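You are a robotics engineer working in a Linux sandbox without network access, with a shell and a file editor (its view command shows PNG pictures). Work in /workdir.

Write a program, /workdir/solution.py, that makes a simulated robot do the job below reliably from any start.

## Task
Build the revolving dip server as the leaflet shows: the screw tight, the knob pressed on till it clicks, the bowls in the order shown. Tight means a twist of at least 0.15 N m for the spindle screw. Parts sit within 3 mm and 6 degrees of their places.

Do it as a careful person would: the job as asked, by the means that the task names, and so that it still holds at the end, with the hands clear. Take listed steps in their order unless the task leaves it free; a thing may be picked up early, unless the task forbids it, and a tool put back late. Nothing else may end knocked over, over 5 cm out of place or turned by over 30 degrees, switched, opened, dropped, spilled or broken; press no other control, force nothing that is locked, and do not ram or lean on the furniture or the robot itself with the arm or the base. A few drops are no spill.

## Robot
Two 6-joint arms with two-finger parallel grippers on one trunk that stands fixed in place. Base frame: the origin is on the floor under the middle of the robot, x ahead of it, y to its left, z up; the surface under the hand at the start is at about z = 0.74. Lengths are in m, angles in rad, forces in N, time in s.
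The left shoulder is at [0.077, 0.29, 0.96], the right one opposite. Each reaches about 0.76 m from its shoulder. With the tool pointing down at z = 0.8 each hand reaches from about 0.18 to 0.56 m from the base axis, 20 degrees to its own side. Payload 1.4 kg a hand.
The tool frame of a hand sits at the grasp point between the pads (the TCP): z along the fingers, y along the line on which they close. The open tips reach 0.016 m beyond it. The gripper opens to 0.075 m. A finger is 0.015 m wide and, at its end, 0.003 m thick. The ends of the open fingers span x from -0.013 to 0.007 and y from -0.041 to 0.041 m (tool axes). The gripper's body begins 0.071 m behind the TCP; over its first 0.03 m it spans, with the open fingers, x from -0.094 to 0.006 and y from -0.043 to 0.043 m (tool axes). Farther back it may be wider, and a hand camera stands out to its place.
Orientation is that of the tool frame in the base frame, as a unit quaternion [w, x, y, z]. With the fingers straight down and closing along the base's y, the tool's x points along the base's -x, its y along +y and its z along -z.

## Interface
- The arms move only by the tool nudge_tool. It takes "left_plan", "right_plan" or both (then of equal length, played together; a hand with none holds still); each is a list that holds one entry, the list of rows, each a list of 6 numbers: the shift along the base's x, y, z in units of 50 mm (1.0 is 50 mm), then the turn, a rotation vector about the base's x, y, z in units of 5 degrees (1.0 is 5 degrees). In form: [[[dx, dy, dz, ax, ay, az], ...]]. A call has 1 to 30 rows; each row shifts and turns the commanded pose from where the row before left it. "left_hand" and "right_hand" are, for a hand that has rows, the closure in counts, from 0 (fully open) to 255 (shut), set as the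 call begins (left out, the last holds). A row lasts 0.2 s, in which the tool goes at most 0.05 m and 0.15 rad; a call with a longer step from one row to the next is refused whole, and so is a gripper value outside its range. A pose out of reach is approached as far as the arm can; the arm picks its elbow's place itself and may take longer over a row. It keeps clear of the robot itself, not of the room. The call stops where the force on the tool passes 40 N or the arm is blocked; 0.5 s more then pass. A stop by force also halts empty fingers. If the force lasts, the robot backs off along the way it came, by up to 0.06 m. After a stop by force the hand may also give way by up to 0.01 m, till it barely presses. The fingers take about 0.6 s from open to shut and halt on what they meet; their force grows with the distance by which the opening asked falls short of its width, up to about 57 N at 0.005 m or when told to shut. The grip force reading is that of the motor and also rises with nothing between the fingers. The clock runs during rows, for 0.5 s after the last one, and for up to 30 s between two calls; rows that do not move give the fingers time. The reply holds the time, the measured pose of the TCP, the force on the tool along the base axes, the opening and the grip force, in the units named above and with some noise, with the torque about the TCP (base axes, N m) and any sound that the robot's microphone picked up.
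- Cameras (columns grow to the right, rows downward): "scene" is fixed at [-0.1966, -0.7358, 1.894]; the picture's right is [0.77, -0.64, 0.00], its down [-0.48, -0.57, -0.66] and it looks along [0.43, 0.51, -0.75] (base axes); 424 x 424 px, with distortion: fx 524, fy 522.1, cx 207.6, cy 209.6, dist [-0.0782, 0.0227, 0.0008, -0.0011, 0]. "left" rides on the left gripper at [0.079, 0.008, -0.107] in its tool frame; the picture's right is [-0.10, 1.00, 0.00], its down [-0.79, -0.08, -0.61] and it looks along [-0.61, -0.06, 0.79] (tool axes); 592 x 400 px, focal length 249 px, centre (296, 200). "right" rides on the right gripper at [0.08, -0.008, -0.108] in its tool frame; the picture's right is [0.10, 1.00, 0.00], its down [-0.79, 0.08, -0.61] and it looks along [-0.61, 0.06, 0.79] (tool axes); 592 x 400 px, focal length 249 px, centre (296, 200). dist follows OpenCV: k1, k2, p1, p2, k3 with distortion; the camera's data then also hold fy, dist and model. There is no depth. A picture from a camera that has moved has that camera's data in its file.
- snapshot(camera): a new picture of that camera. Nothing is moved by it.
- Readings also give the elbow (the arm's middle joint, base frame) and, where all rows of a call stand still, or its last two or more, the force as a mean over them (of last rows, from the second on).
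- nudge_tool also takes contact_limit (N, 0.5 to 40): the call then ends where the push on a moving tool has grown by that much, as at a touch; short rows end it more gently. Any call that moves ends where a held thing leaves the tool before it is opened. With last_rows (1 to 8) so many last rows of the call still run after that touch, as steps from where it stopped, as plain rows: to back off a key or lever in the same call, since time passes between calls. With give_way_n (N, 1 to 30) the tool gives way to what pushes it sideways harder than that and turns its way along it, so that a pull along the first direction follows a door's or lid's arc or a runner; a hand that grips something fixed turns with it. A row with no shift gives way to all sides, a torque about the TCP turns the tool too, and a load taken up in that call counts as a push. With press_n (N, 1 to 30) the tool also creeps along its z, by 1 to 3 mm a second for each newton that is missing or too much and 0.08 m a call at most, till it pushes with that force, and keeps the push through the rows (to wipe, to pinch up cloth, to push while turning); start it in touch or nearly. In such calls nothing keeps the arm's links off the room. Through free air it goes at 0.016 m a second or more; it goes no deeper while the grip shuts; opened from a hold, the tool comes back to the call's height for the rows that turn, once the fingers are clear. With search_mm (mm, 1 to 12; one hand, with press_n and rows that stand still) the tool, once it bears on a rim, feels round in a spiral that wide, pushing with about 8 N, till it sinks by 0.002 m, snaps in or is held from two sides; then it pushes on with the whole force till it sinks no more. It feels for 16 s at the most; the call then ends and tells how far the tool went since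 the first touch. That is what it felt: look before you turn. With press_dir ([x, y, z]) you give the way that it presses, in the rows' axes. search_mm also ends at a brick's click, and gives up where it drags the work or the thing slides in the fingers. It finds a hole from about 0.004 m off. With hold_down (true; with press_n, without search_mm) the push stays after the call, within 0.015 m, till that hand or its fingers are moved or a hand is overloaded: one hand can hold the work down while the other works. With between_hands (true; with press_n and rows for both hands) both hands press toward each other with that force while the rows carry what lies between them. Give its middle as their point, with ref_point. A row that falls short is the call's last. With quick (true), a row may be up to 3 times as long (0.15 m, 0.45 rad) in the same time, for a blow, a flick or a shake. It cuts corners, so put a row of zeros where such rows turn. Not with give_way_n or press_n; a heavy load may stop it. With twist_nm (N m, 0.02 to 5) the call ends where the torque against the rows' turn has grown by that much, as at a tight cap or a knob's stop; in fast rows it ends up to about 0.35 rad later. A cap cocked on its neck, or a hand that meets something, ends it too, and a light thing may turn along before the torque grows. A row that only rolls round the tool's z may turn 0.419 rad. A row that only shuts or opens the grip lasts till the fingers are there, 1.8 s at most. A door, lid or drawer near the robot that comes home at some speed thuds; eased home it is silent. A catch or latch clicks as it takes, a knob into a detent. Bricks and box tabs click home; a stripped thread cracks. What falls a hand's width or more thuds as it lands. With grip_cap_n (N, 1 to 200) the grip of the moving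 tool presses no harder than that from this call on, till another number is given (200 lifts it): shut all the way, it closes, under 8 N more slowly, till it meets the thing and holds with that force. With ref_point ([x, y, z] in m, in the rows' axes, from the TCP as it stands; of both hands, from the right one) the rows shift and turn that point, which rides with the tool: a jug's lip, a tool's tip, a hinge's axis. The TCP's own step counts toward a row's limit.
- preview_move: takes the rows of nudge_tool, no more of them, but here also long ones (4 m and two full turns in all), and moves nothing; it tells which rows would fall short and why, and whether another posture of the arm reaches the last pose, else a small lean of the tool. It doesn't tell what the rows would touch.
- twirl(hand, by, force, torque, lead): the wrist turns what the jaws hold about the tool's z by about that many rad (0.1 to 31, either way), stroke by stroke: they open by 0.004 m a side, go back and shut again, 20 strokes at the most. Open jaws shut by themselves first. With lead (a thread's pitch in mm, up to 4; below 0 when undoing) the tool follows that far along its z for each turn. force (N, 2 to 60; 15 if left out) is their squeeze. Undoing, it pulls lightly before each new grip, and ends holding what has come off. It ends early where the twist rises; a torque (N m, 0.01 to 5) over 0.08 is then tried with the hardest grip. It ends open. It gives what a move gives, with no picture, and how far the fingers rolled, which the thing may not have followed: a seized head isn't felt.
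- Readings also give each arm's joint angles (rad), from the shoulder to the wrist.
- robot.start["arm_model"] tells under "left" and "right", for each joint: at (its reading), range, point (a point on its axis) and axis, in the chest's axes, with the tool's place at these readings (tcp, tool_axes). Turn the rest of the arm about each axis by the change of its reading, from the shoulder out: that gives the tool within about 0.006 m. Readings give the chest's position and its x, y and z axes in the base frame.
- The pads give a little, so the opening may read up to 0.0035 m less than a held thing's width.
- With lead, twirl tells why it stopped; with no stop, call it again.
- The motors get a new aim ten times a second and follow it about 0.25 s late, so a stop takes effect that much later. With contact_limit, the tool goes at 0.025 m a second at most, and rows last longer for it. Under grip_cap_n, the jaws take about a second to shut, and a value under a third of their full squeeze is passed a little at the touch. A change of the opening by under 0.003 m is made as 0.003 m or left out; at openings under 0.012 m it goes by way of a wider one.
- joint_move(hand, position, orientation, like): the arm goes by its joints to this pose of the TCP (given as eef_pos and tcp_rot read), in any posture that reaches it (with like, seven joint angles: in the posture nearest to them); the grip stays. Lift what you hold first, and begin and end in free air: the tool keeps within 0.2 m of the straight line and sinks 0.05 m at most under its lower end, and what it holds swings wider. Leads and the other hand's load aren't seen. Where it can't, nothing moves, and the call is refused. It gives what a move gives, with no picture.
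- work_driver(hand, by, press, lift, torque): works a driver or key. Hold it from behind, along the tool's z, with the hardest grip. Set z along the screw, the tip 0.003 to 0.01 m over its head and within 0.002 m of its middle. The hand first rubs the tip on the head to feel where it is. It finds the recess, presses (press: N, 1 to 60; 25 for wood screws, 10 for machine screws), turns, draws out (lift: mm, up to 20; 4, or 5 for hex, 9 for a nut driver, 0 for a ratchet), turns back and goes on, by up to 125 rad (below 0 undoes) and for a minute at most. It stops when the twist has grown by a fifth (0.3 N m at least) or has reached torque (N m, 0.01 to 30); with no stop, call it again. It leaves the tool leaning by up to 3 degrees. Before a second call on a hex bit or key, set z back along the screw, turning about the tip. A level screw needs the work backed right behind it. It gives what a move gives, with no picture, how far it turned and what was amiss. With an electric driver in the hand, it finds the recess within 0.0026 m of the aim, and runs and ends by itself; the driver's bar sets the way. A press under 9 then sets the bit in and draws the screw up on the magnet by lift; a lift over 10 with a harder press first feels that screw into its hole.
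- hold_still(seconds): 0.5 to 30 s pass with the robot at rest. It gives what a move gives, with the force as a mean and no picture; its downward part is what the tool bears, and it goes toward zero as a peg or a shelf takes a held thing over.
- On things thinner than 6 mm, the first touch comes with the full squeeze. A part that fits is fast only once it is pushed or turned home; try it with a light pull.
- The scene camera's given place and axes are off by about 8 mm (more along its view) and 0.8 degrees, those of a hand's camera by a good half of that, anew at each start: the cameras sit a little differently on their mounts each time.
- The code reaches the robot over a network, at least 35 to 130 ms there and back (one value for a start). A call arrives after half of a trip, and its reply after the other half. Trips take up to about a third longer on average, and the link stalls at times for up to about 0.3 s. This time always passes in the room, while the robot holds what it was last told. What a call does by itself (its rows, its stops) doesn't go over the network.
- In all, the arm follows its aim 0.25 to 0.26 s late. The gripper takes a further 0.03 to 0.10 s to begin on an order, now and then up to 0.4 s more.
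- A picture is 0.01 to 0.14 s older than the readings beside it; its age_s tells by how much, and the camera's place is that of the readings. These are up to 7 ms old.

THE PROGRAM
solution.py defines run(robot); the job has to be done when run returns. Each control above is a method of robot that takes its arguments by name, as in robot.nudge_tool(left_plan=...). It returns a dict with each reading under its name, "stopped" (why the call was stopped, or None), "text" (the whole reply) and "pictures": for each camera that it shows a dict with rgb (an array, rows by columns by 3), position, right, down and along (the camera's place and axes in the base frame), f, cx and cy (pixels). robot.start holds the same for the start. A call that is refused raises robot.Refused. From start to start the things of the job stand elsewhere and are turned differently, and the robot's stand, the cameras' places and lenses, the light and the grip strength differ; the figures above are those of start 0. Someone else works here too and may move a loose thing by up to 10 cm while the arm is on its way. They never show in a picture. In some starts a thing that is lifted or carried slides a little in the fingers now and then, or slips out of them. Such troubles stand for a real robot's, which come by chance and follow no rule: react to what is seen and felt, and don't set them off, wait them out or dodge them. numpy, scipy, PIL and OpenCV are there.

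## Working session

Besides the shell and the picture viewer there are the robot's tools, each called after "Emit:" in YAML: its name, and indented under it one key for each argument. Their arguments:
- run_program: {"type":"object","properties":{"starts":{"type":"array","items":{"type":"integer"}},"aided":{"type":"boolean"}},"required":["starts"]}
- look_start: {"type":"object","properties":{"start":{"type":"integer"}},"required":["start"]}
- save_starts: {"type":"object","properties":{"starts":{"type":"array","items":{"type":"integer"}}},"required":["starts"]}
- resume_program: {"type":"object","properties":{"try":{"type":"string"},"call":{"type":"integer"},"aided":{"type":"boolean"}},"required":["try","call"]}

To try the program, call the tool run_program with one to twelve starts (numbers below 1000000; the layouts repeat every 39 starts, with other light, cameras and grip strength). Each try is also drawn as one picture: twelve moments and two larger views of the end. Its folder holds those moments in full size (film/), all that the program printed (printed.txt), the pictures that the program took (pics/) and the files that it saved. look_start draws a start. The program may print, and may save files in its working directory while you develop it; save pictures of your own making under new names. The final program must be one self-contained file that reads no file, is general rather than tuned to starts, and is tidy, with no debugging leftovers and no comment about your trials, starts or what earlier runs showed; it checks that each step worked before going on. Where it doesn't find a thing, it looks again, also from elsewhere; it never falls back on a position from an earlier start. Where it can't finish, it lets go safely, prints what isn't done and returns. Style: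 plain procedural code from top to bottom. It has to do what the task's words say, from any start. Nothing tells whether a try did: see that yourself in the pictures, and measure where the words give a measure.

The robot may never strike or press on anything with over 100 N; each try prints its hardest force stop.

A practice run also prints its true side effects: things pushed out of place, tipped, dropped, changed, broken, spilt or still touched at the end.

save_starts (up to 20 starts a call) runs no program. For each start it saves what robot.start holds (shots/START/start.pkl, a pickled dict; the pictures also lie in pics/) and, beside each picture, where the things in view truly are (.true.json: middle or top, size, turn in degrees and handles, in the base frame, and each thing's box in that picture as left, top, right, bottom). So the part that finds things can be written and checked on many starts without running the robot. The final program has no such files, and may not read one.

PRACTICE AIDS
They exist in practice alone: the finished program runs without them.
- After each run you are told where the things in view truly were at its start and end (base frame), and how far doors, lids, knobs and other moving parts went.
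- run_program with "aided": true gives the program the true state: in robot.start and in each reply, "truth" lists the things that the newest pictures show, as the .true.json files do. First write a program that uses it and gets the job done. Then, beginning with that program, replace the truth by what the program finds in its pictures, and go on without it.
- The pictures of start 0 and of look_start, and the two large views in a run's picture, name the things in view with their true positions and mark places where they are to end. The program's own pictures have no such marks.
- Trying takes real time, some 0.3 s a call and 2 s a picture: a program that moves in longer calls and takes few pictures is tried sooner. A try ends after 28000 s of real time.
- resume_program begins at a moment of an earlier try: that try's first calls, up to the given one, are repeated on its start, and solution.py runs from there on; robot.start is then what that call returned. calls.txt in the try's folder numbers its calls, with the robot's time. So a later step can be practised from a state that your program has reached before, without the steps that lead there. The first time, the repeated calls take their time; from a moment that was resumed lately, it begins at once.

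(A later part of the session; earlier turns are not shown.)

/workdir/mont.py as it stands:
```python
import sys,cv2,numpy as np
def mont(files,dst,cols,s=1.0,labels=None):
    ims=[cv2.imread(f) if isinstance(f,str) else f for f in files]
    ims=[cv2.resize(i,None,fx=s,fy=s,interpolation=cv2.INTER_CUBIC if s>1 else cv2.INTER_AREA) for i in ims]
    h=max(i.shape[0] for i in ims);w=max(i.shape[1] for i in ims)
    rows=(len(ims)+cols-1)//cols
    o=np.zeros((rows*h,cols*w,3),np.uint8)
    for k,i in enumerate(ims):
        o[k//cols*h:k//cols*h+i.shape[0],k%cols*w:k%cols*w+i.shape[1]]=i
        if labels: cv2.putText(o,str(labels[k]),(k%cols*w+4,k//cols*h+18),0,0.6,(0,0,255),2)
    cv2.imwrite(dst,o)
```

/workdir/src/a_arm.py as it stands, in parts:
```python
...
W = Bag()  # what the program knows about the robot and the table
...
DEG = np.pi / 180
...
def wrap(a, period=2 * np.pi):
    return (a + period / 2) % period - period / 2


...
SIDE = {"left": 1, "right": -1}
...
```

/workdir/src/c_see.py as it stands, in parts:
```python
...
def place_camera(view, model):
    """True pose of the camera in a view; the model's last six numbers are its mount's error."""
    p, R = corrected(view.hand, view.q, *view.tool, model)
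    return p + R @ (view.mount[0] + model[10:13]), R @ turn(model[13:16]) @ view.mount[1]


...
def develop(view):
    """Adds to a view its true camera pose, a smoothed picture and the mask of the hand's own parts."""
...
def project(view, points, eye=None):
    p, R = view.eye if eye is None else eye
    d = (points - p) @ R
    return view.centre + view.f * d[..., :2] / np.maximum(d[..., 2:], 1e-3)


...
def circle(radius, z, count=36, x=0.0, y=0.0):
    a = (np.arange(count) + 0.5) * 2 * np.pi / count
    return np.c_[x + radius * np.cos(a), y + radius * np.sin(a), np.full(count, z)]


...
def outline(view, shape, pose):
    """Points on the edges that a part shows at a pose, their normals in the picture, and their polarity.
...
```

Emit:
run_program:
  starts: [13,17,24,30,34,36,15,0,5,22]
  aided: true

```text
start 13: the program ran to its end; ended at 80 s after 94 calls; force stops 0; side effects: none; picture: runs/008_start13/film.png
truly, at the start (base frame, m): server base middle [0.452, -0.049, 0.772], turned 3.0 degrees; ball glide middle [0.196, 0.203, 0.751], turned 91.0 degrees; ball glide middle [0.242, 0.307, 0.759], turned -90.0 degrees; ball glide middle [0.242, 0.25, 0.759], turned -90.0 degrees; ball glide middle [0.275, 0.173, 0.759], turned 36.0 degrees; ball glide middle [0.222, 0.123, 0.759], turned -72.0 degrees; ball glide middle [0.275, 0.128, 0.759], turned 80.0 degrees; spindle bush middle [0.225, -0.374, 0.772], turned -162.0 degrees; server top middle [0.433, 0.302, 0.765], turned -96.0 degrees; stepped washer middle [0.257, -0.304, 0.759], turned -91.0 degrees; walnut dip bowl middle [0.321, -0.291, 0.764], turned -28.0 degrees; cherry dip bowl middle [0.505, -0.433, 0.764], turned -91.0 degrees; purpleheart dip bowl middle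 [0.473, -0.257, 0.764], turned 51.0 degrees; oak dip bowl middle [0.38, -0.466, 0.764], turned 4.0 degrees; padauk dip bowl middle [0.506, -0.343, 0.764], turned -91.0 degrees; spindle screw middle [0.37, -0.371, 0.754], turned -168.0 degrees
truly, at the end (base frame, m): server base middle [0.452, -0.049, 0.772], turned 3.0 degrees; ball glide middle [0.196, 0.203, 0.751], turned 91.0 degrees; ball glide middle [0.242, 0.307, 0.759], turned -90.0 degrees; ball glide middle [0.242, 0.25, 0.759], turned -90.0 degrees; ball glide middle [0.275, 0.173, 0.759], turned 36.0 degrees; ball glide middle [0.222, 0.123, 0.759], turned -72.0 degrees; ball glide middle [0.275, 0.128, 0.759], turned 80.0 degrees; spindle bush middle [0.225, -0.374, 0.772], turned -162.0 degrees; server top middle [0.433, 0.302, 0.765], turned -96.0 degrees; stepped washer middle [0.257, -0.304, 0.759], turned -91.0 degrees; walnut dip bowl middle [0.321, -0.291, 0.764], turned -28.0 degrees; cherry dip bowl middle [0.505, -0.433, 0.764], turned -91.0 degrees; purpleheart dip bowl middle [0.473, -0.257, 0.764], turned 51.0 degrees; oak dip bowl middle [0.38, -0.466, 0.764], turned 4.0 degrees; padauk dip bowl middle [0.506, -0.343, 0.764], turned -91.0 degrees; spindle screw middle [0.37, -0.371, 0.754], turned -168.0 degrees

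start 17: the program ran to its end; ended at 77 s after 87 calls; force stops 0; side effects: none; picture: runs/008_start17/film.png
truly, at the start (base frame, m): server base middle [0.441, 0.047, 0.772], turned -94.0 degrees; ball glide middle [0.276, 0.463, 0.759], turned -164.0 degrees; ball glide middle [0.28, 0.38, 0.759], turned -62.0 degrees; ball glide middle [0.324, 0.353, 0.759], turned -35.0 degrees; ball glide middle [0.449, 0.213, 0.759], turned -100.0 degrees; ball glide middle [0.306, 0.298, 0.759], turned -89.0 degrees; ball glide middle [0.347, 0.232, 0.759], turned -90.0 degrees; spindle bush middle [0.256, -0.076, 0.75], turned 54.0 degrees; server top middle [0.503, 0.367, 0.765], turned 3.0 degrees; stepped washer middle [0.305, -0.21, 0.759], turned -90.0 degrees; walnut dip bowl middle [0.47, -0.245, 0.764], turned -90.0 degrees; cherry dip bowl middle [0.585, -0.325, 0.764], turned -117.0 degrees; purpleheart dip bowl middle [0.479, -0.146, 0.764], turned 90.0 degrees; oak dip bowl middle [0.47, -0.335, 0.764], turned -90.0 degrees; padauk dip bowl middle [0.555, -0.245, 0.764], turned -90.0 degrees; spindle screw middle [0.305, -0.28, 0.762], turned -90.0 degrees
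truly, at the end (base frame, m): server base middle [0.441, 0.047, 0.772], turned -94.0 degrees; ball glide middle [0.276, 0.463, 0.759], turned -164.0 degrees; ball glide middle [0.28, 0.38, 0.759], turned -62.0 degrees; ball glide middle [0.324, 0.353, 0.759], turned -35.0 degrees; ball glide middle [0.449, 0.213, 0.759], turned -100.0 degrees; ball glide middle [0.306, 0.298, 0.759], turned -89.0 degrees; ball glide middle [0.347, 0.232, 0.759], turned -90.0 degrees; spindle bush middle [0.256, -0.076, 0.75], turned 54.0 degrees; server top middle [0.503, 0.367, 0.765], turned 3.0 degrees; stepped washer middle [0.305, -0.21, 0.759], turned -90.0 degrees; walnut dip bowl middle [0.47, -0.245, 0.764], turned -90.0 degrees; cherry dip bowl middle [0.585, -0.325, 0.764], turned -117.0 degrees; purpleheart dip bowl middle [0.479, -0.146, 0.764], turned 90.0 degrees; oak dip bowl middle [0.47, -0.335, 0.764], turned -90.0 degrees; padauk dip bowl middle [0.555, -0.245, 0.764], turned -90.0 degrees; spindle screw middle [0.305, -0.28, 0.762], turned -90.0 degrees

start 24: the program ran to its end; ended at 71 s after 87 calls; force stops 0; side effects: none; picture: runs/008_start24/film.png
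truly, at the start (base frame, m): server base middle [0.545, -0.047, 0.772], turned 125.0 degrees; ball glide middle [0.541, 0.139, 0.759], turned 84.0 degrees; ball glide middle [0.294, 0.33, 0.751], turned -89.0 degrees; ball glide middle [0.375, 0.27, 0.759], turned -10.0 degrees; ball glide middle [0.362, 0.208, 0.759], turned -123.0 degrees; ball glide middle [0.354, 0.163, 0.759], turned -165.0 degrees; ball glide middle [0.438, 0.13, 0.759], turned -146.0 degrees; spindle bush middle [0.332, -0.211, 0.772], turned 136.0 degrees; server top middle [0.56, 0.346, 0.765], turned -56.0 degrees; stepped washer middle [0.355, -0.31, 0.759], turned -90.0 degrees; walnut dip bowl middle [0.443, -0.301, 0.764], turned 43.0 degrees; cherry dip bowl middle [0.601, -0.476, 0.764], turned -26.0 degrees; purpleheart dip bowl middle [0.605, -0.255, 0.764], turned -90.0 degrees; oak dip bowl middle [0.513, -0.433, 0.764], turned 178.0 degrees; padauk dip bowl middle [0.568, -0.351, 0.764], turned -13.0 degrees; spindle screw middle [0.353, -0.426, 0.754], turned -153.0 degrees
truly, at the end (base frame, m): server base middle [0.545, -0.047, 0.772], turned 125.0 degrees; ball glide middle [0.541, 0.139, 0.759], turned 84.0 degrees; ball glide middle [0.375, 0.27, 0.759], turned -10.0 degrees; ball glide middle [0.362, 0.208, 0.759], turned -123.0 degrees; ball glide middle [0.354, 0.163, 0.759], turned -165.0 degrees; ball glide middle [0.438, 0.13, 0.759], turned -146.0 degrees; spindle bush middle [0.332, -0.211, 0.772], turned 136.0 degrees; server top middle [0.56, 0.346, 0.765], turned -56.0 degrees; stepped washer middle [0.355, -0.31, 0.759], turned -90.0 degrees; walnut dip bowl middle [0.443, -0.301, 0.764], turned 43.0 degrees; cherry dip bowl middle [0.601, -0.476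, 0.764], turned -26.0 degrees; purpleheart dip bowl middle [0.605, -0.255, 0.764], turned -90.0 degrees; oak dip bowl middle [0.513, -0.433, 0.764], turned 178.0 degrees; padauk dip bowl middle [0.568, -0.351, 0.764], turned -13.0 degrees; spindle screw middle [0.353, -0.426, 0.754], turned -153.0 degrees; dome knob middle [0.541, -0.256, 0.77], turned 179.0 degrees

start 30: the program ran to its end; ended at 75 s after 87 calls; force stops 0; side effects: none; picture: runs/008_start30/film.png
truly, at the start (base frame, m): server base middle [0.476, 0.12, 0.772], turned -9.0 degrees; ball glide middle [0.333, 0.527, 0.759], turned -102.0 degrees; ball glide middle [0.353, 0.432, 0.759], turned -105.0 degrees; ball glide middle [0.339, 0.392, 0.759], turned -89.0 degrees; ball glide middle [0.341, 0.315, 0.759], turned 21.0 degrees; ball glide middle [0.341, 0.277, 0.759], turned -89.0 degrees; ball glide middle [0.396, 0.275, 0.759], turned -89.0 degrees; spindle bush middle [0.294, -0.04, 0.75], turned -119.0 degrees; server top middle [0.574, 0.405, 0.765], turned -90.0 degrees; stepped washer middle [0.355, -0.16, 0.759], turned -90.0 degrees; walnut dip bowl middle [0.537, -0.14, 0.764], turned 176.0 degrees; cherry dip bowl middle [0.354, -0.294, 0.764], turned -127.0 degrees; purpleheart dip bowl middle [0.603, -0.32, 0.764], turned -138.0 degrees; oak dip bowl middle [0.467, -0.326, 0.764], turned -172.0 degrees; padauk dip bowl middle [0.605, -0.195, 0.764], turned -90.0 degrees; spindle screw middle [0.442, -0.129, 0.754], turned 165.0 degrees
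truly, at the end (base frame, m): server base middle [0.476, 0.12, 0.772], turned -9.0 degrees; ball glide middle [0.333, 0.527, 0.759], turned -102.0 degrees; ball glide middle [0.353, 0.432, 0.759], turned -105.0 degrees; ball glide middle [0.339, 0.392, 0.759], turned -89.0 degrees; ball glide middle [0.341, 0.315, 0.759], turned 21.0 degrees; ball glide middle [0.341, 0.277, 0.759], turned -89.0 degrees; ball glide middle [0.396, 0.275, 0.759], turned -89.0 degrees; spindle bush middle [0.294, -0.04, 0.75], turned -119.0 degrees; server top middle [0.574, 0.405, 0.765], turned -90.0 degrees; stepped washer middle [0.355, -0.16, 0.759], turned -90.0 degrees; walnut dip bowl middle [0.537, -0.14, 0.764], turned 176.0 degrees; cherry dip bowl middle [0.354, -0.294, 0.764], turned -127.0 degrees; purpleheart dip bowl middle [0.603, -0.32, 0.764], turned -138.0 degrees; oak dip bowl middle [0.467, -0.326, 0.764], turned -172.0 degrees; padauk dip bowl middle [0.605, -0.195, 0.764], turned -90.0 degrees; spindle screw middle [0.442, -0.129, 0.754], turned 165.0 degrees

start 34: the program ran to its end; ended at 73 s after 87 calls; force stops 0; side effects: none; picture: runs/008_start34/film.png
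truly, at the start (base frame, m): server base middle [0.589, -0.037, 0.772], turned 73.0 degrees; ball glide middle [0.411, 0.37, 0.759], turned 88.0 degrees; ball glide middle [0.373, 0.323, 0.759], turned 44.0 degrees; ball glide middle [0.392, 0.25, 0.759], turned -90.0 degrees; ball glide middle [0.392, 0.192, 0.759], turned -90.0 degrees; ball glide middle [0.5, 0.136, 0.759], turned 170.0 degrees; ball glide middle [0.568, 0.128, 0.759], turned 101.0 degrees; spindle bush middle [0.445, -0.239, 0.772], turned -120.0 degrees; server top middle [0.603, 0.334, 0.765], turned -15.0 degrees; stepped washer middle [0.405, -0.31, 0.759], turned -90.0 degrees; walnut dip bowl middle [0.57, -0.345, 0.764], turned -90.0 degrees; cherry dip bowl middle [0.655, -0.435, 0.764], turned -90.0 degrees; purpleheart dip bowl middle [0.672, -0.21, 0.764], turned -113.0 degrees; oak dip bowl middle [0.559, -0.476, 0.764], turned -105.0 degrees; padauk dip bowl middle [0.655, -0.345, 0.764], turned -90.0 degrees; spindle screw middle [0.427, -0.423, 0.754], turned -94.0 degrees
truly, at the end (base frame, m): server base middle [0.589, -0.037, 0.772], turned 73.0 degrees; ball glide middle [0.411, 0.37, 0.759], turned 88.0 degrees; ball glide middle [0.373, 0.323, 0.759], turned 44.0 degrees; ball glide middle [0.392, 0.25, 0.759], turned -90.0 degrees; ball glide middle [0.392, 0.192, 0.759], turned -90.0 degrees; ball glide middle [0.5, 0.136, 0.759], turned 170.0 degrees; ball glide middle [0.568, 0.128, 0.759], turned 101.0 degrees; spindle bush middle [0.445, -0.239, 0.772], turned -120.0 degrees; server top middle [0.603, 0.334, 0.765], turned -15.0 degrees; stepped washer middle [0.405, -0.31, 0.759], turned -90.0 degrees; walnut dip bowl middle [0.57, -0.345, 0.764], turned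 -90.0 degrees; cherry dip bowl middle [0.655, -0.435, 0.764], turned -90.0 degrees; purpleheart dip bowl middle [0.672, -0.21, 0.764], turned -113.0 degrees; oak dip bowl middle [0.559, -0.476, 0.764], turned -105.0 degrees; padauk dip bowl middle [0.655, -0.345, 0.764], turned -90.0 degrees; spindle screw middle [0.427, -0.423, 0.754], turned -94.0 degrees

start 36: the program ran to its end; ended at 75 s after 87 calls; force stops 0; side effects: none; picture: runs/008_start36/film.png
truly, at the start (base frame, m): server base middle [0.63, 0.06, 0.772], turned -10.0 degrees; ball glide middle [0.457, 0.472, 0.759], turned 167.0 degrees; ball glide middle [0.441, 0.404, 0.759], turned -84.0 degrees; ball glide middle [0.448, 0.347, 0.759], turned -84.0 degrees; ball glide middle [0.57, 0.296, 0.759], turned 7.0 degrees; spindle bush middle [0.437, -0.107, 0.772], turned 95.0 degrees; server top middle [0.631, 0.471, 0.765], turned -81.0 degrees; stepped washer middle [0.459, -0.213, 0.759], turned -93.0 degrees; walnut dip bowl middle [0.616, -0.324, 0.764], turned -140.0 degrees; cherry dip bowl middle [0.711, -0.374, 0.764], turned 7.0 degrees; purpleheart dip bowl middle [0.711, -0.171, 0.764], turned -93.0 degrees; oak dip bowl middle [0.552, -0.124, 0.764], turned -56.0 degrees; padauk dip bowl middle [0.464, -0.314, 0.764], turned 171.0 degrees; spindle screw middle [0.47, -0.254, 0.754], turned 177.0 degrees; dome knob middle [0.636, -0.125, 0.77], turned 68.0 degrees; blue tee hex key middle [0.532, -0.297, 0.797], turned -93.0 degrees
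truly, at the end (base frame, m): server base middle [0.63, 0.06, 0.772], turned -10.0 degrees; ball glide middle [0.457, 0.472, 0.759], turned 167.0 degrees; ball glide middle [0.441, 0.404, 0.759], turned -84.0 degrees; ball glide middle [0.448, 0.347, 0.759], turned -84.0 degrees; ball glide middle [0.441, 0.302, 0.759], turned -43.0 degrees; ball glide middle [0.47, 0.252, 0.759], turned 73.0 degrees; ball glide middle [0.57, 0.296, 0.759], turned 7.0 degrees; spindle bush middle [0.437, -0.107, 0.772], turned 95.0 degrees; server top middle [0.631, 0.471, 0.765], turned -81.0 degrees; stepped washer middle [0.459, -0.213, 0.759], turned -93.0 degrees; walnut dip bowl middle [0.616, -0.324, 0.764], turned -140.0 degrees; cherry dip bowl middle [0.711, -0.374, 0.764], turned 7.0 degrees; purpleheart dip bowl middle [0.711, -0.171, 0.764], turned -93.0 degrees; oak dip bowl middle [0.552, -0.124, 0.764], turned -56.0 degrees; padauk dip bowl middle [0.464, -0.314, 0.764], turned 171.0 degrees; spindle screw middle [0.47, -0.254, 0.754], turned 177.0 degrees

start 15: the program ran to its end; ended at 65 s after 81 calls; force stops 0; side effects: none; picture: runs/008_start15/film.png
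truly, at the start (base frame, m): server base middle [0.554, 0.169, 0.772], turned 169.0 degrees; ball glide middle [0.45, 0.576, 0.759], turned 97.0 degrees; ball glide middle [0.455, 0.446, 0.759], turned 82.0 degrees; ball glide middle [0.53, 0.325, 0.759], turned 64.0 degrees; ball glide middle [0.445, 0.33, 0.759], turned -145.0 degrees; ball glide middle [0.412, 0.474, 0.759], turned 84.0 degrees; ball glide middle [0.62, 0.37, 0.759], turned -64.0 degrees; spindle bush middle [0.417, -0.252, 0.772], turned -109.0 degrees; server top middle [0.63, 0.566, 0.765], turned 116.0 degrees; stepped washer middle [0.405, -0.11, 0.759], turned -90.0 degrees; walnut dip bowl middle [0.57, -0.145, 0.764], turned -90.0 degrees; cherry dip bowl middle [0.648, -0.25, 0.764], turned 161.0 degrees; purpleheart dip bowl middle [0.408, -0.045, 0.764], turned 173.0 degrees; oak dip bowl middle [0.545, -0.23, 0.764], turned -79.0 degrees; padauk dip bowl middle [0.655, -0.145, 0.764], turned -90.0 degrees; spindle screw middle [0.44, -0.126, 0.754], turned 179.0 degrees
truly, at the end (base frame, m): server base middle [0.554, 0.169, 0.772], turned 169.0 degrees; ball glide middle [0.45, 0.576, 0.759], turned 97.0 degrees; ball glide middle [0.455, 0.446, 0.759], turned 82.0 degrees; ball glide middle [0.53, 0.325, 0.759], turned 64.0 degrees; ball glide middle [0.445, 0.33, 0.759], turned -145.0 degrees; ball glide middle [0.412, 0.474, 0.759], turned 84.0 degrees; ball glide middle [0.62, 0.37, 0.759], turned -64.0 degrees; spindle bush middle [0.417, -0.252, 0.772], turned -109.0 degrees; server top middle [0.63, 0.566, 0.765], turned 116.0 degrees; stepped washer middle [0.405, -0.11, 0.759], turned -90.0 degrees; walnut dip bowl middle [0.57, -0.145, 0.764], turned -90.0 degrees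; cherry dip bowl middle [0.648, -0.25, 0.764], turned 161.0 degrees; purpleheart dip bowl middle [0.408, -0.045, 0.764], turned 173.0 degrees; oak dip bowl middle [0.545, -0.23, 0.764], turned -79.0 degrees; padauk dip bowl middle [0.655, -0.145, 0.764], turned -90.0 degrees; spindle screw middle [0.44, -0.126, 0.754], turned 179.0 degrees

start 0: the program ran to its end; ended at 73 s after 87 calls; force stops 0; side effects: none; picture: runs/008_start0/film.png
truly, at the start (base frame, m): server base middle [0.364, 0.056, 0.772], turned 4.0 degrees; ball glide middle [0.228, 0.426, 0.759], turned 77.0 degrees; ball glide middle [0.268, 0.425, 0.759], turned -164.0 degrees; ball glide middle [0.246, 0.36, 0.759], turned -26.0 degrees; ball glide middle [0.377, 0.235, 0.759], turned -50.0 degrees; ball glide middle [0.331, 0.236, 0.759], turned 145.0 degrees; ball glide middle [0.522, 0.255, 0.759], turned 159.0 degrees; spindle bush middle [0.231, -0.152, 0.772], turned -57.0 degrees; server top middle [0.444, 0.44, 0.765], turned 163.0 degrees; stepped washer middle [0.255, -0.21, 0.759], turned -90.0 degrees; walnut dip bowl middle [0.415, -0.298, 0.764], turned 118.0 degrees; cherry dip bowl middle [0.536, -0.359, 0.764], turned 16.0 degrees; purpleheart dip bowl middle [0.505, -0.155, 0.764], turned -90.0 degrees; oak dip bowl middle [0.423, -0.115, 0.764], turned -136.0 degrees; padauk dip bowl middle [0.505, -0.245, 0.764], turned -90.0 degrees; spindle screw middle [0.329, -0.225, 0.754], turned -161.0 degrees
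truly, at the end (base frame, m): server base middle [0.364, 0.056, 0.772], turned 4.0 degrees; ball glide middle [0.228, 0.426, 0.759], turned 77.0 degrees; ball glide middle [0.268, 0.425, 0.759], turned -164.0 degrees; ball glide middle [0.246, 0.36, 0.759], turned -26.0 degrees; ball glide middle [0.377, 0.235, 0.759], turned -50.0 degrees; ball glide middle [0.331, 0.236, 0.759], turned 145.0 degrees; ball glide middle [0.522, 0.255, 0.759], turned 159.0 degrees; spindle bush middle [0.231, -0.152, 0.772], turned -57.0 degrees; server top middle [0.444, 0.44, 0.765], turned 163.0 degrees; stepped washer middle [0.255, -0.21, 0.759], turned -90.0 degrees; walnut dip bowl middle [0.415, -0.298, 0.764], turned 118.0 degrees; cherry dip bowl middle [0.536, -0.359, 0.764], turned 16.0 degrees; purpleheart dip bowl middle [0.505, -0.155, 0.764], turned -90.0 degrees; oak dip bowl middle [0.423, -0.115, 0.764], turned -136.0 degrees; padauk dip bowl middle [0.505, -0.245, 0.764], turned -90.0 degrees; spindle screw middle [0.329, -0.225, 0.754], turned -161.0 degrees

start 5: the program ran to its end; ended at 70 s after 87 calls; force stops 0; side effects: none; picture: runs/008_start5/film.png
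truly, at the start (base frame, m): server base middle [0.516, 0.112, 0.772], turned -26.0 degrees; ball glide middle [0.493, 0.32, 0.759], turned -5.0 degrees; ball glide middle [0.626, 0.359, 0.759], turned 165.0 degrees; ball glide middle [0.397, 0.334, 0.759], turned -65.0 degrees; ball glide middle [0.542, 0.333, 0.759], turned 69.0 degrees; ball glide middle [0.457, 0.325, 0.759], turned -88.0 degrees; ball glide middle [0.471, 0.276, 0.759], turned 170.0 degrees; spindle bush middle [0.349, -0.276, 0.772], turned 76.0 degrees; server top middle [0.482, 0.478, 0.765], turned 90.0 degrees; stepped washer middle [0.365, -0.162, 0.759], turned -88.0 degrees; walnut dip bowl middle [0.426, -0.116, 0.764], turned 178.0 degrees; cherry dip bowl middle [0.626, -0.262, 0.764], turned 95.0 degrees; purpleheart dip bowl middle [0.543, -0.298, 0.764], turned 177.0 degrees; oak dip bowl middle [0.461, -0.319, 0.764], turned -88.0 degrees; padauk dip bowl middle [0.585, -0.19, 0.764], turned 91.0 degrees; spindle screw middle [0.369, -0.124, 0.754], turned -178.0 degrees
truly, at the end (base frame, m): server base middle [0.516, 0.112, 0.772], turned -26.0 degrees; ball glide middle [0.493, 0.32, 0.759], turned -5.0 degrees; ball glide middle [0.626, 0.359, 0.759], turned 165.0 degrees; ball glide middle [0.397, 0.334, 0.759], turned -65.0 degrees; ball glide middle [0.542, 0.333, 0.759], turned 69.0 degrees; ball glide middle [0.457, 0.325, 0.759], turned -88.0 degrees; ball glide middle [0.471, 0.276, 0.759], turned 170.0 degrees; spindle bush middle [0.349, -0.276, 0.772], turned 76.0 degrees; server top middle [0.482, 0.478, 0.765], turned 90.0 degrees; stepped washer middle [0.365, -0.162, 0.759], turned -88.0 degrees; walnut dip bowl middle [0.426, -0.116, 0.764], turned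 178.0 degrees; cherry dip bowl middle [0.626, -0.262, 0.764], turned 95.0 degrees; purpleheart dip bowl middle [0.543, -0.298, 0.764], turned 177.0 degrees; oak dip bowl middle [0.461, -0.319, 0.764], turned -88.0 degrees; padauk dip bowl middle [0.585, -0.19, 0.764], turned 91.0 degrees; spindle screw middle [0.369, -0.124, 0.754], turned -178.0 degrees

start 22: the program ran to its end; ended at 76 s after 87 calls; force stops 0; side effects: none; picture: runs/008_start22/film.png
truly, at the start (base frame, m): server base middle [0.436, 0.046, 0.772], turned -74.0 degrees; ball glide middle [0.372, 0.389, 0.759], turned 95.0 degrees; ball glide middle [0.336, 0.387, 0.759], turned -89.0 degrees; ball glide middle [0.337, 0.329, 0.759], turned -89.0 degrees; ball glide middle [0.347, 0.281, 0.759], turned -168.0 degrees; ball glide middle [0.336, 0.244, 0.759], turned -5.0 degrees; ball glide middle [0.395, 0.213, 0.759], turned -89.0 degrees; spindle bush middle [0.331, -0.185, 0.772], turned 38.0 degrees; server top middle [0.554, 0.383, 0.765], turned 84.0 degrees; stepped washer middle [0.307, -0.271, 0.759], turned -82.0 degrees; walnut dip bowl middle [0.476, -0.283, 0.764], turned -82.0 degrees; cherry dip bowl middle [0.482, -0.386, 0.764], turned 54.0 degrees; purpleheart dip bowl middle [0.513, -0.153, 0.764], turned -18.0 degrees; oak dip bowl middle [0.352, -0.42, 0.764], turned -78.0 degrees; padauk dip bowl middle [0.56, -0.271, 0.764], turned -82.0 degrees; spindle screw middle [0.317, -0.34, 0.762], turned -82.0 degrees
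truly, at the end (base frame, m): server base middle [0.436, 0.046, 0.772], turned -74.0 degrees; ball glide middle [0.372, 0.389, 0.759], turned 95.0 degrees; ball glide middle [0.336, 0.387, 0.759], turned -89.0 degrees; ball glide middle [0.337, 0.329, 0.759], turned -89.0 degrees; ball glide middle [0.347, 0.281, 0.759], turned -168.0 degrees; ball glide middle [0.336, 0.244, 0.759], turned -5.0 degrees; ball glide middle [0.395, 0.213, 0.759], turned -89.0 degrees; spindle bush middle [0.331, -0.185, 0.772], turned 38.0 degrees; server top middle [0.554, 0.383, 0.765], turned 84.0 degrees; stepped washer middle [0.307, -0.271, 0.759], turned -82.0 degrees; walnut dip bowl middle [0.476, -0.283, 0.764], turned -82.0 degrees; cherry dip bowl middle [0.482, -0.386, 0.764], turned 54.0 degrees; purpleheart dip bowl middle [0.513, -0.153, 0.764], turned -18.0 degrees; oak dip bowl middle [0.352, -0.42, 0.764], turned -78.0 degrees; padauk dip bowl middle [0.56, -0.271, 0.764], turned -82.0 degrees; spindle screw middle [0.317, -0.34, 0.762], turned -82.0 degrees
```

```bash
cd /workdir && for s in 0 13 36 15; do echo == $s; cut -c1-260 runs/008_start$s/notes.txt; done; ls runs/008_start0/pics | tr '\n' ' '
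```

```text
== 0
[10] left [ 7.6619 -0.5486 -5.7603  1.277   4.3808  1.6641]
[10] right [-1.7513 -3.3721  4.2703 -2.8628  0.5549  7.6468]
[13] left [0.377 0.049 0.74 ] [{'name': 'server base', 'centre': [0.364, 0.056, 0.772], 'size': [0.2, 0.2, 0.064], 'yaw': 4.0, 'tilt': 0, 'foot_top_z': [0.74, 0.804]}]
[37] left [0.3741 0.0532 0.74  ] [  0.      -7.1258   4.9582 -47.3115 -16.7341 -31.6312   2.9007  -0.0138  10.2398   2.7856   7.7218  -0.7546  -5.8191   0.451    4.1909   0.6221]
[74] right [0.3662 0.0438 0.74  ] [-40.1411   7.0834   1.7224  50.5493 -33.0145  -8.583   -2.816    0.0424  14.8871   1.629   -1.7515  -3.0896   4.1623  -1.7078   1.1337   9.2288]
[87] real time 69.6777
== 13
[10] left [-2.5388 -0.8422  2.6035 -0.1365 -0.9391  3.1256]
[10] right [10.7716 -2.7737 -1.0026 -3.5604 -7.3507  7.9481]
[20] right [ 0.4464 -0.049   0.74  ] [{'name': 'server base', 'centre': [0.452, -0.049, 0.772], 'size': [0.2, 0.2, 0.064], 'yaw': 3.0, 'tilt': 0, 'foot_top_z': [0.74, 0.804]}]
[44] right [ 0.4439 -0.0483  0.74  ] [  0.       3.1834  -3.5862  42.3732  -6.7171 -21.1621   2.8969   2.8912  12.4472   1.7873  10.6539  -2.5911  -1.1803  -2.8328  -5.7505   8.8832]
[81] left [ 0.4424 -0.0466  0.74  ] [ 13.4356  20.2843 -16.512   82.4053  19.5096  27.184    0.2811   6.2837   3.9979   2.6101  -2.6237  -0.8858   2.5177  -0.3087   0.0964   2.8937]
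[94] real time 69.6739
== 36
[10] left [-4.7558 -1.0801  8.8162  2.7858 -1.6166  4.7311]
[10] right [-2.1152 -2.5674  6.3971  0.5424 11.0571 -2.9875]
[13] left [0.6408 0.0722 0.74  ] [{'name': 'server base', 'centre': [0.63, 0.06, 0.772], 'size': [0.2, 0.2, 0.064], 'yaw': -10.0, 'tilt': 0, 'foot_top_z': [0.74, 0.804]}]
[37] left [0.6333 0.0642 0.74  ] [ -0.      -5.9278   4.1429  -6.8676  14.0031 -54.5503   8.4595   0.149   10.0736   7.0257  -4.6967  -1.2046   8.8556   2.1978  -2.2385   4.074 ]
[74] right [0.6299 0.057  0.74  ] [-10.5154  24.8261 -43.735   67.2846 -18.5986 -26.5947   6.7141   1.0728   2.686    6.1939  -2.0249  -2.3139   6.395    1.6405  10.4515  -1.6235]
[87] real time 65.5546
== 15
[10] left [-2.2015 -1.1634  0.4811 -3.307  -3.1482  1.3761]
[10] right [-1.6591 -6.5192  1.1221  1.6799 -6.8247  1.0278]
[13] left [0.5421 0.1792 0.74  ] [{'name': 'server base', 'centre': [0.554, 0.169, 0.772], 'size': [0.2, 0.2, 0.064], 'yaw': 169.0, 'tilt': 0, 'foot_top_z': [0.74, 0.804]}]
[37] left [0.5475 0.1732 0.74  ] [ -0.      12.0223 -19.5443  55.5436  22.1408 -34.213    0.9982   0.9917   9.2969  -3.1419  -2.1097  -1.4443   0.5157  -4.5268  -3.9467  -0.0791]
[68] right [0.5505 0.1816 0.74  ] [ 33.69     9.668  -13.6855 -22.1169 -31.5724  25.2388  -7.3306   8.2141   7.4029  13.0311  -1.5403  -5.857    1.0101   4.502   -6.9593   4.5649]
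[81] real time 65.2181
000_left.json 000_left.png 000_right.json 000_right.png 000_scene.json 000_scene.png 005_left.json 005_left.png 010_right.json 010_right.png 015_left.json 015_left.png 018_left.json 018_left.png 021_left.json 021_left.png 025_left.json 025_left.png 028_left.json 028_left.png 032_left.json 032_left.png 035_left.json 035_left.png 039_left.json 039_left.png 042_left.json 042_left.png 045_left.json 045_left.png 049_left.json 049_left.png 052_left.json 052_left.png 055_left.json 055_left.png 060_right.json 060_right.png 063_right.json 063_right.png 067_right.json 067_right.png 070_right.json 070_right.png 074_right.json 074_right.png 077_right.json 077_right.png 081_right.json 081_right.png 084_right.json 084_right.png 088_right.json 088_right.png 091_right.json 091_right.png 094_right.json 094_right.png 098_right.json 098_right.png 
```

View /workdir/runs/008_start36/film.png

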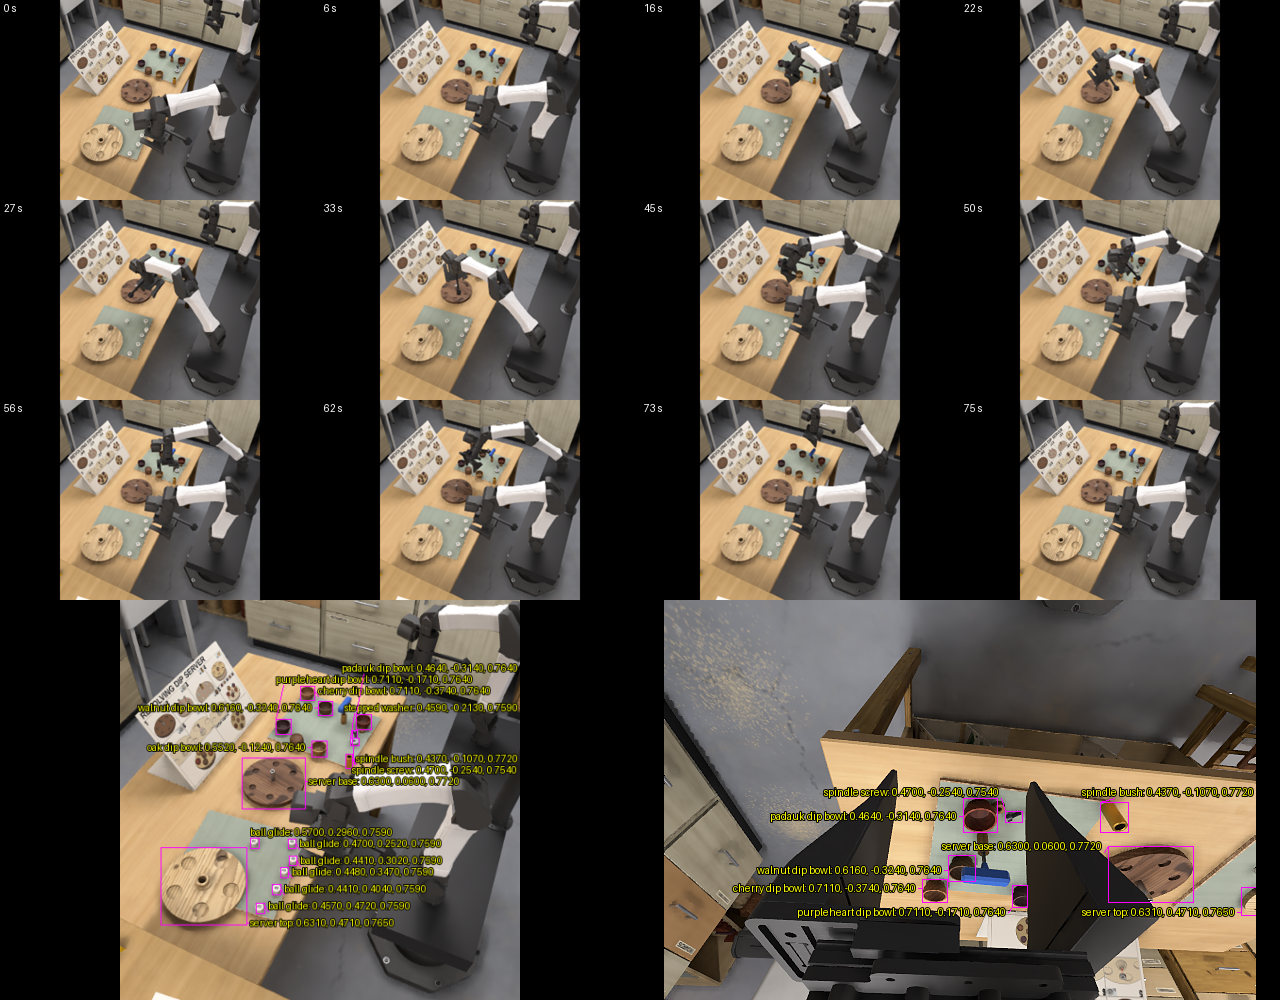

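```bash
cd /workdir && cat > off.py <<'E'
import glob,pickle,os,sys
for _f in sorted(glob.glob('/workdir/src/[a-h]_*.py')): exec(compile(open(_f).read(),_f,'exec'))
from mont import mont
np.set_printoptions(precision=4,suppress=True,linewidth=190)
def load(run):
    run=glob.glob(f'/workdir/runs/{run}')[0]
    D=pickle.load(open(run+'/log.pkl','rb')); D['run']=run
    files=[f for f in sorted(glob.glob(run+'/pics/*.png'),key=lambda f:int(os.path.basename(f).split('_')[0])) if not os.path.basename(f).startswith('000')]
    files=files[len(files)-len(D['views']):]
    for d,f in zip(D['views'],files): d['file']=f
    W.arm={h:Bag(model=D['models'][h],mount=D['mounts'][h][0],mount_weight=D['mounts'][h][1],held=None) for h in SIDE}
    return D
def getview(D,d,model=None):
    v=Bag(**d); v.rgb=cv2.imread(d['file'])[...,::-1].copy()
    W.arm[v.hand].model=D['models'][v.hand] if model is None else model
    develop(v); return v
def draw(v,items,s=2,box=None,col=(0,255,0)):
    im=np.ascontiguousarray(v.rgb[...,::-1]); x0=y0=0
    if box is not None:
        x0,y0=max(0,int(box[0])),max(0,int(box[1])); im=im[y0:int(box[3]),x0:int(box[2])]
    im=cv2.resize(im,None,fx=s,fy=s,interpolation=cv2.INTER_CUBIC)
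    for shape,pose in items:
        P=outline(v,shape,pose)[0]
        for u in project(v,P): cv2.circle(im,tuple(np.round((u-[x0,y0]+.5)*s-.5).astype(int).tolist()),0 if s<3 else 1,col,-1)
    return im
E
cat > an1.py <<'E'
from off import *
for s in (0,5,13,15,17,22,24,30,34,36):
    D=load(f'008_start{s}'); V={d['n']:Bag(**d) for d in D['views']}
    tb=[t for t in D['truth0'] if 'base' in t['name']][0]
    out={h:[] for h in SIDE}
    for n,p,R,k in D['sightings']:
        v=V[n]; eye=place_camera(v,D['models'][v.hand])
        Rb=eye[1]@R
        out[v.hand].append(np.r_[(eye[0]+eye[1]@p-[*tb['centre'][:2],.74])*1e3,Rb[0,2]*1e3,Rb[1,2]*1e3,wrap(np.arctan2(Rb[1,0],Rb[0,0])-tb['yaw']*DEG,np.pi/3)*1e3])
    for h in SIDE:
        o=np.array(out[h]); print(s,h,len(o),'mean',o.mean(0).round(1),'sd',o.std(0).round(1), (D['models'][h][:10]*1e3).round())
E
python3 an1.py
```

```text
0 left 9 mean [  2.2 -12.2  -0.    1.    1.2 -34.3] sd [1.  0.7 0.6 2.5 3.4 4.3] [-30.  -8.   6. -47. -17. -28.   3.   0.  10.   3.]
0 right 8 mean [  2.1 -12.3  -0.    0.3  -1.  -33.7] sd [0.5 1.  0.7 1.3 2.1 2.7] [-40.   7.   2.  51. -33.  -9.  -3.   0.  15.   2.]
5 left 9 mean [ 1.5  9.1 -0.  -0.4  0.6 27.2] sd [0.5 0.8 0.3 2.3 2.  2. ] [13.  4. -8. 15. 26. 11. -0.  5. 12.  4.]
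5 right 8 mean [ 1.6  9.  -0.   1.5 -1.8 27.9] sd [0.6 0.8 1.  0.7 1.5 3.8] [ 26.   7. -18. -31. -19.  61.   1.   6.   8.   5.]
13 left 8 mean [-9.6  2.4  0.   0.3  0.3  5.3] sd [0.8 0.7 0.4 2.1 1.3 2.3] [ 13.  20. -17.  82.  20.  27.   0.   6.   4.   3.]
13 right 9 mean [-9.6  2.4 -0.   0.1 -0.5  5.4] sd [0.6 0.7 0.5 1.8 1.5 2.5] [  5.   2.  -2.  42.  -7. -22.   3.   3.  12.   2.]
15 left 9 mean [-3.5 12.6 -0.  -0.4 -0.1 27.9] sd [0.6 1.  0.6 2.2 0.9 2.6] [ 18.  17. -27.  58.  22. -31.  -1.   2.  11.  -3.]
15 right 6 mean [-3.4 12.5 -0.   1.3 -1.8 28.8] sd [0.9 1.3 1.  1.3 3.2 4. ] [ 34.  10. -14. -22. -32.  25.  -7.   8.   7.  13.]
17 left 9 mean [-8.9  5.7 -0.   0.1  0.7 28.1] sd [0.5 0.9 0.4 2.5 1.9 3.1] [19. 12. -5. 68. -2. -8. -3.  1.  5.  1.]
17 right 8 mean [-8.8  5.6 -0.   0.8 -0.7 28.4] sd [0.6 0.5 0.6 1.3 1.1 2.6] [ 27.  -5.  10.   8. -29.  34.   4.  -0.   8.  -2.]
22 left 9 mean [ 6.5  2.1 -0.   0.1  0.5  8.7] sd [0.5 0.8 0.3 2.  1.7 3. ] [ 15.  -7.   7. -13. -12.  24.   2.  -0.   8.  -0.]
22 right 8 mean [ 6.5  2.1 -0.   0.5 -0.6  8.8] sd [0.5 0.6 0.6 1.5 1.2 2.7] [ 13.  -4.  -3. -33.  -7.  54.   5.   2.   9.   2.]
24 left 9 mean [ 6.6 -1.5 -0.   0.4  1.1 -5.2] sd [0.9 0.8 0.8 0.8 2.  3. ] [  1.   1.  -3. -17.  18.  78.   6.   4.   8.   1.]
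24 right 8 mean [ 6.7 -1.7 -0.   0.3 -1.3 -3.8] sd [0.4 0.6 0.6 1.3 1.7 1.9] [ 24.  -5.  -4. -29. -64.  32.   4.   7.  10.   6.]
30 left 9 mean [-5.8  3.4 -0.   0.   0.5 -4.1] sd [0.5 0.7 0.3 2.  1.2 2.6] [-16.  -6.   6.  21.  65.  28.   3.   2.  12.   2.]
30 right 8 mean [-5.8  3.3 -0.   1.1 -1.7 -4. ] sd [0.7 0.7 1.2 2.  2.5 2.9] [  8.   5.  -6.  28. -31. -29.   2.   9.   6.   5.]
34 left 9 mean [10.2  2.5 -0.   0.1  0.4  2.8] sd [0.9 0.7 0.5 1.6 0.9 2.4] [ -4.  -2.  -8. -21.  33.  21.   9.   7.   3.   8.]
34 right 8 mean [10.2  2.4 -0.   0.4 -1.1  3.2] sd [0.4 0.9 0.7 0.8 0.9 2.3] [ 11.  -0. -11. -29. -33. -56.   3.   3.   8.   5.]
36 left 9 mean [ -0.1  -3.    0.    0.   -0.  -18.8] sd [0.7 0.8 0.4 4.6 1.3 2.4] [-13.  -8.   8.  -8.  14. -55.   9.   0.  10.   7.]
36 right 6 mean [ -0.2  -3.   -0.    0.3  -1.1 -18.9] sd [0.6 1.  0.4 1.7 5.  3.3] [-11.  25. -44.  67. -19. -27.   7.   1.   3.   6.]
```

```bash
cd /workdir && cat > an2.py <<'E'
from off import *
ims=[]
for s in (13,36):
    D=load(f'008_start{s}')
    for d in D['views']:
        if d['tag']=='survey' and d['hand']=='right': ims.append(cv2.imread(d['file'])[:290])
mont(ims,'v/a.png',2,1.0)
E
python3 an2.py
```

```text
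(no output)
```

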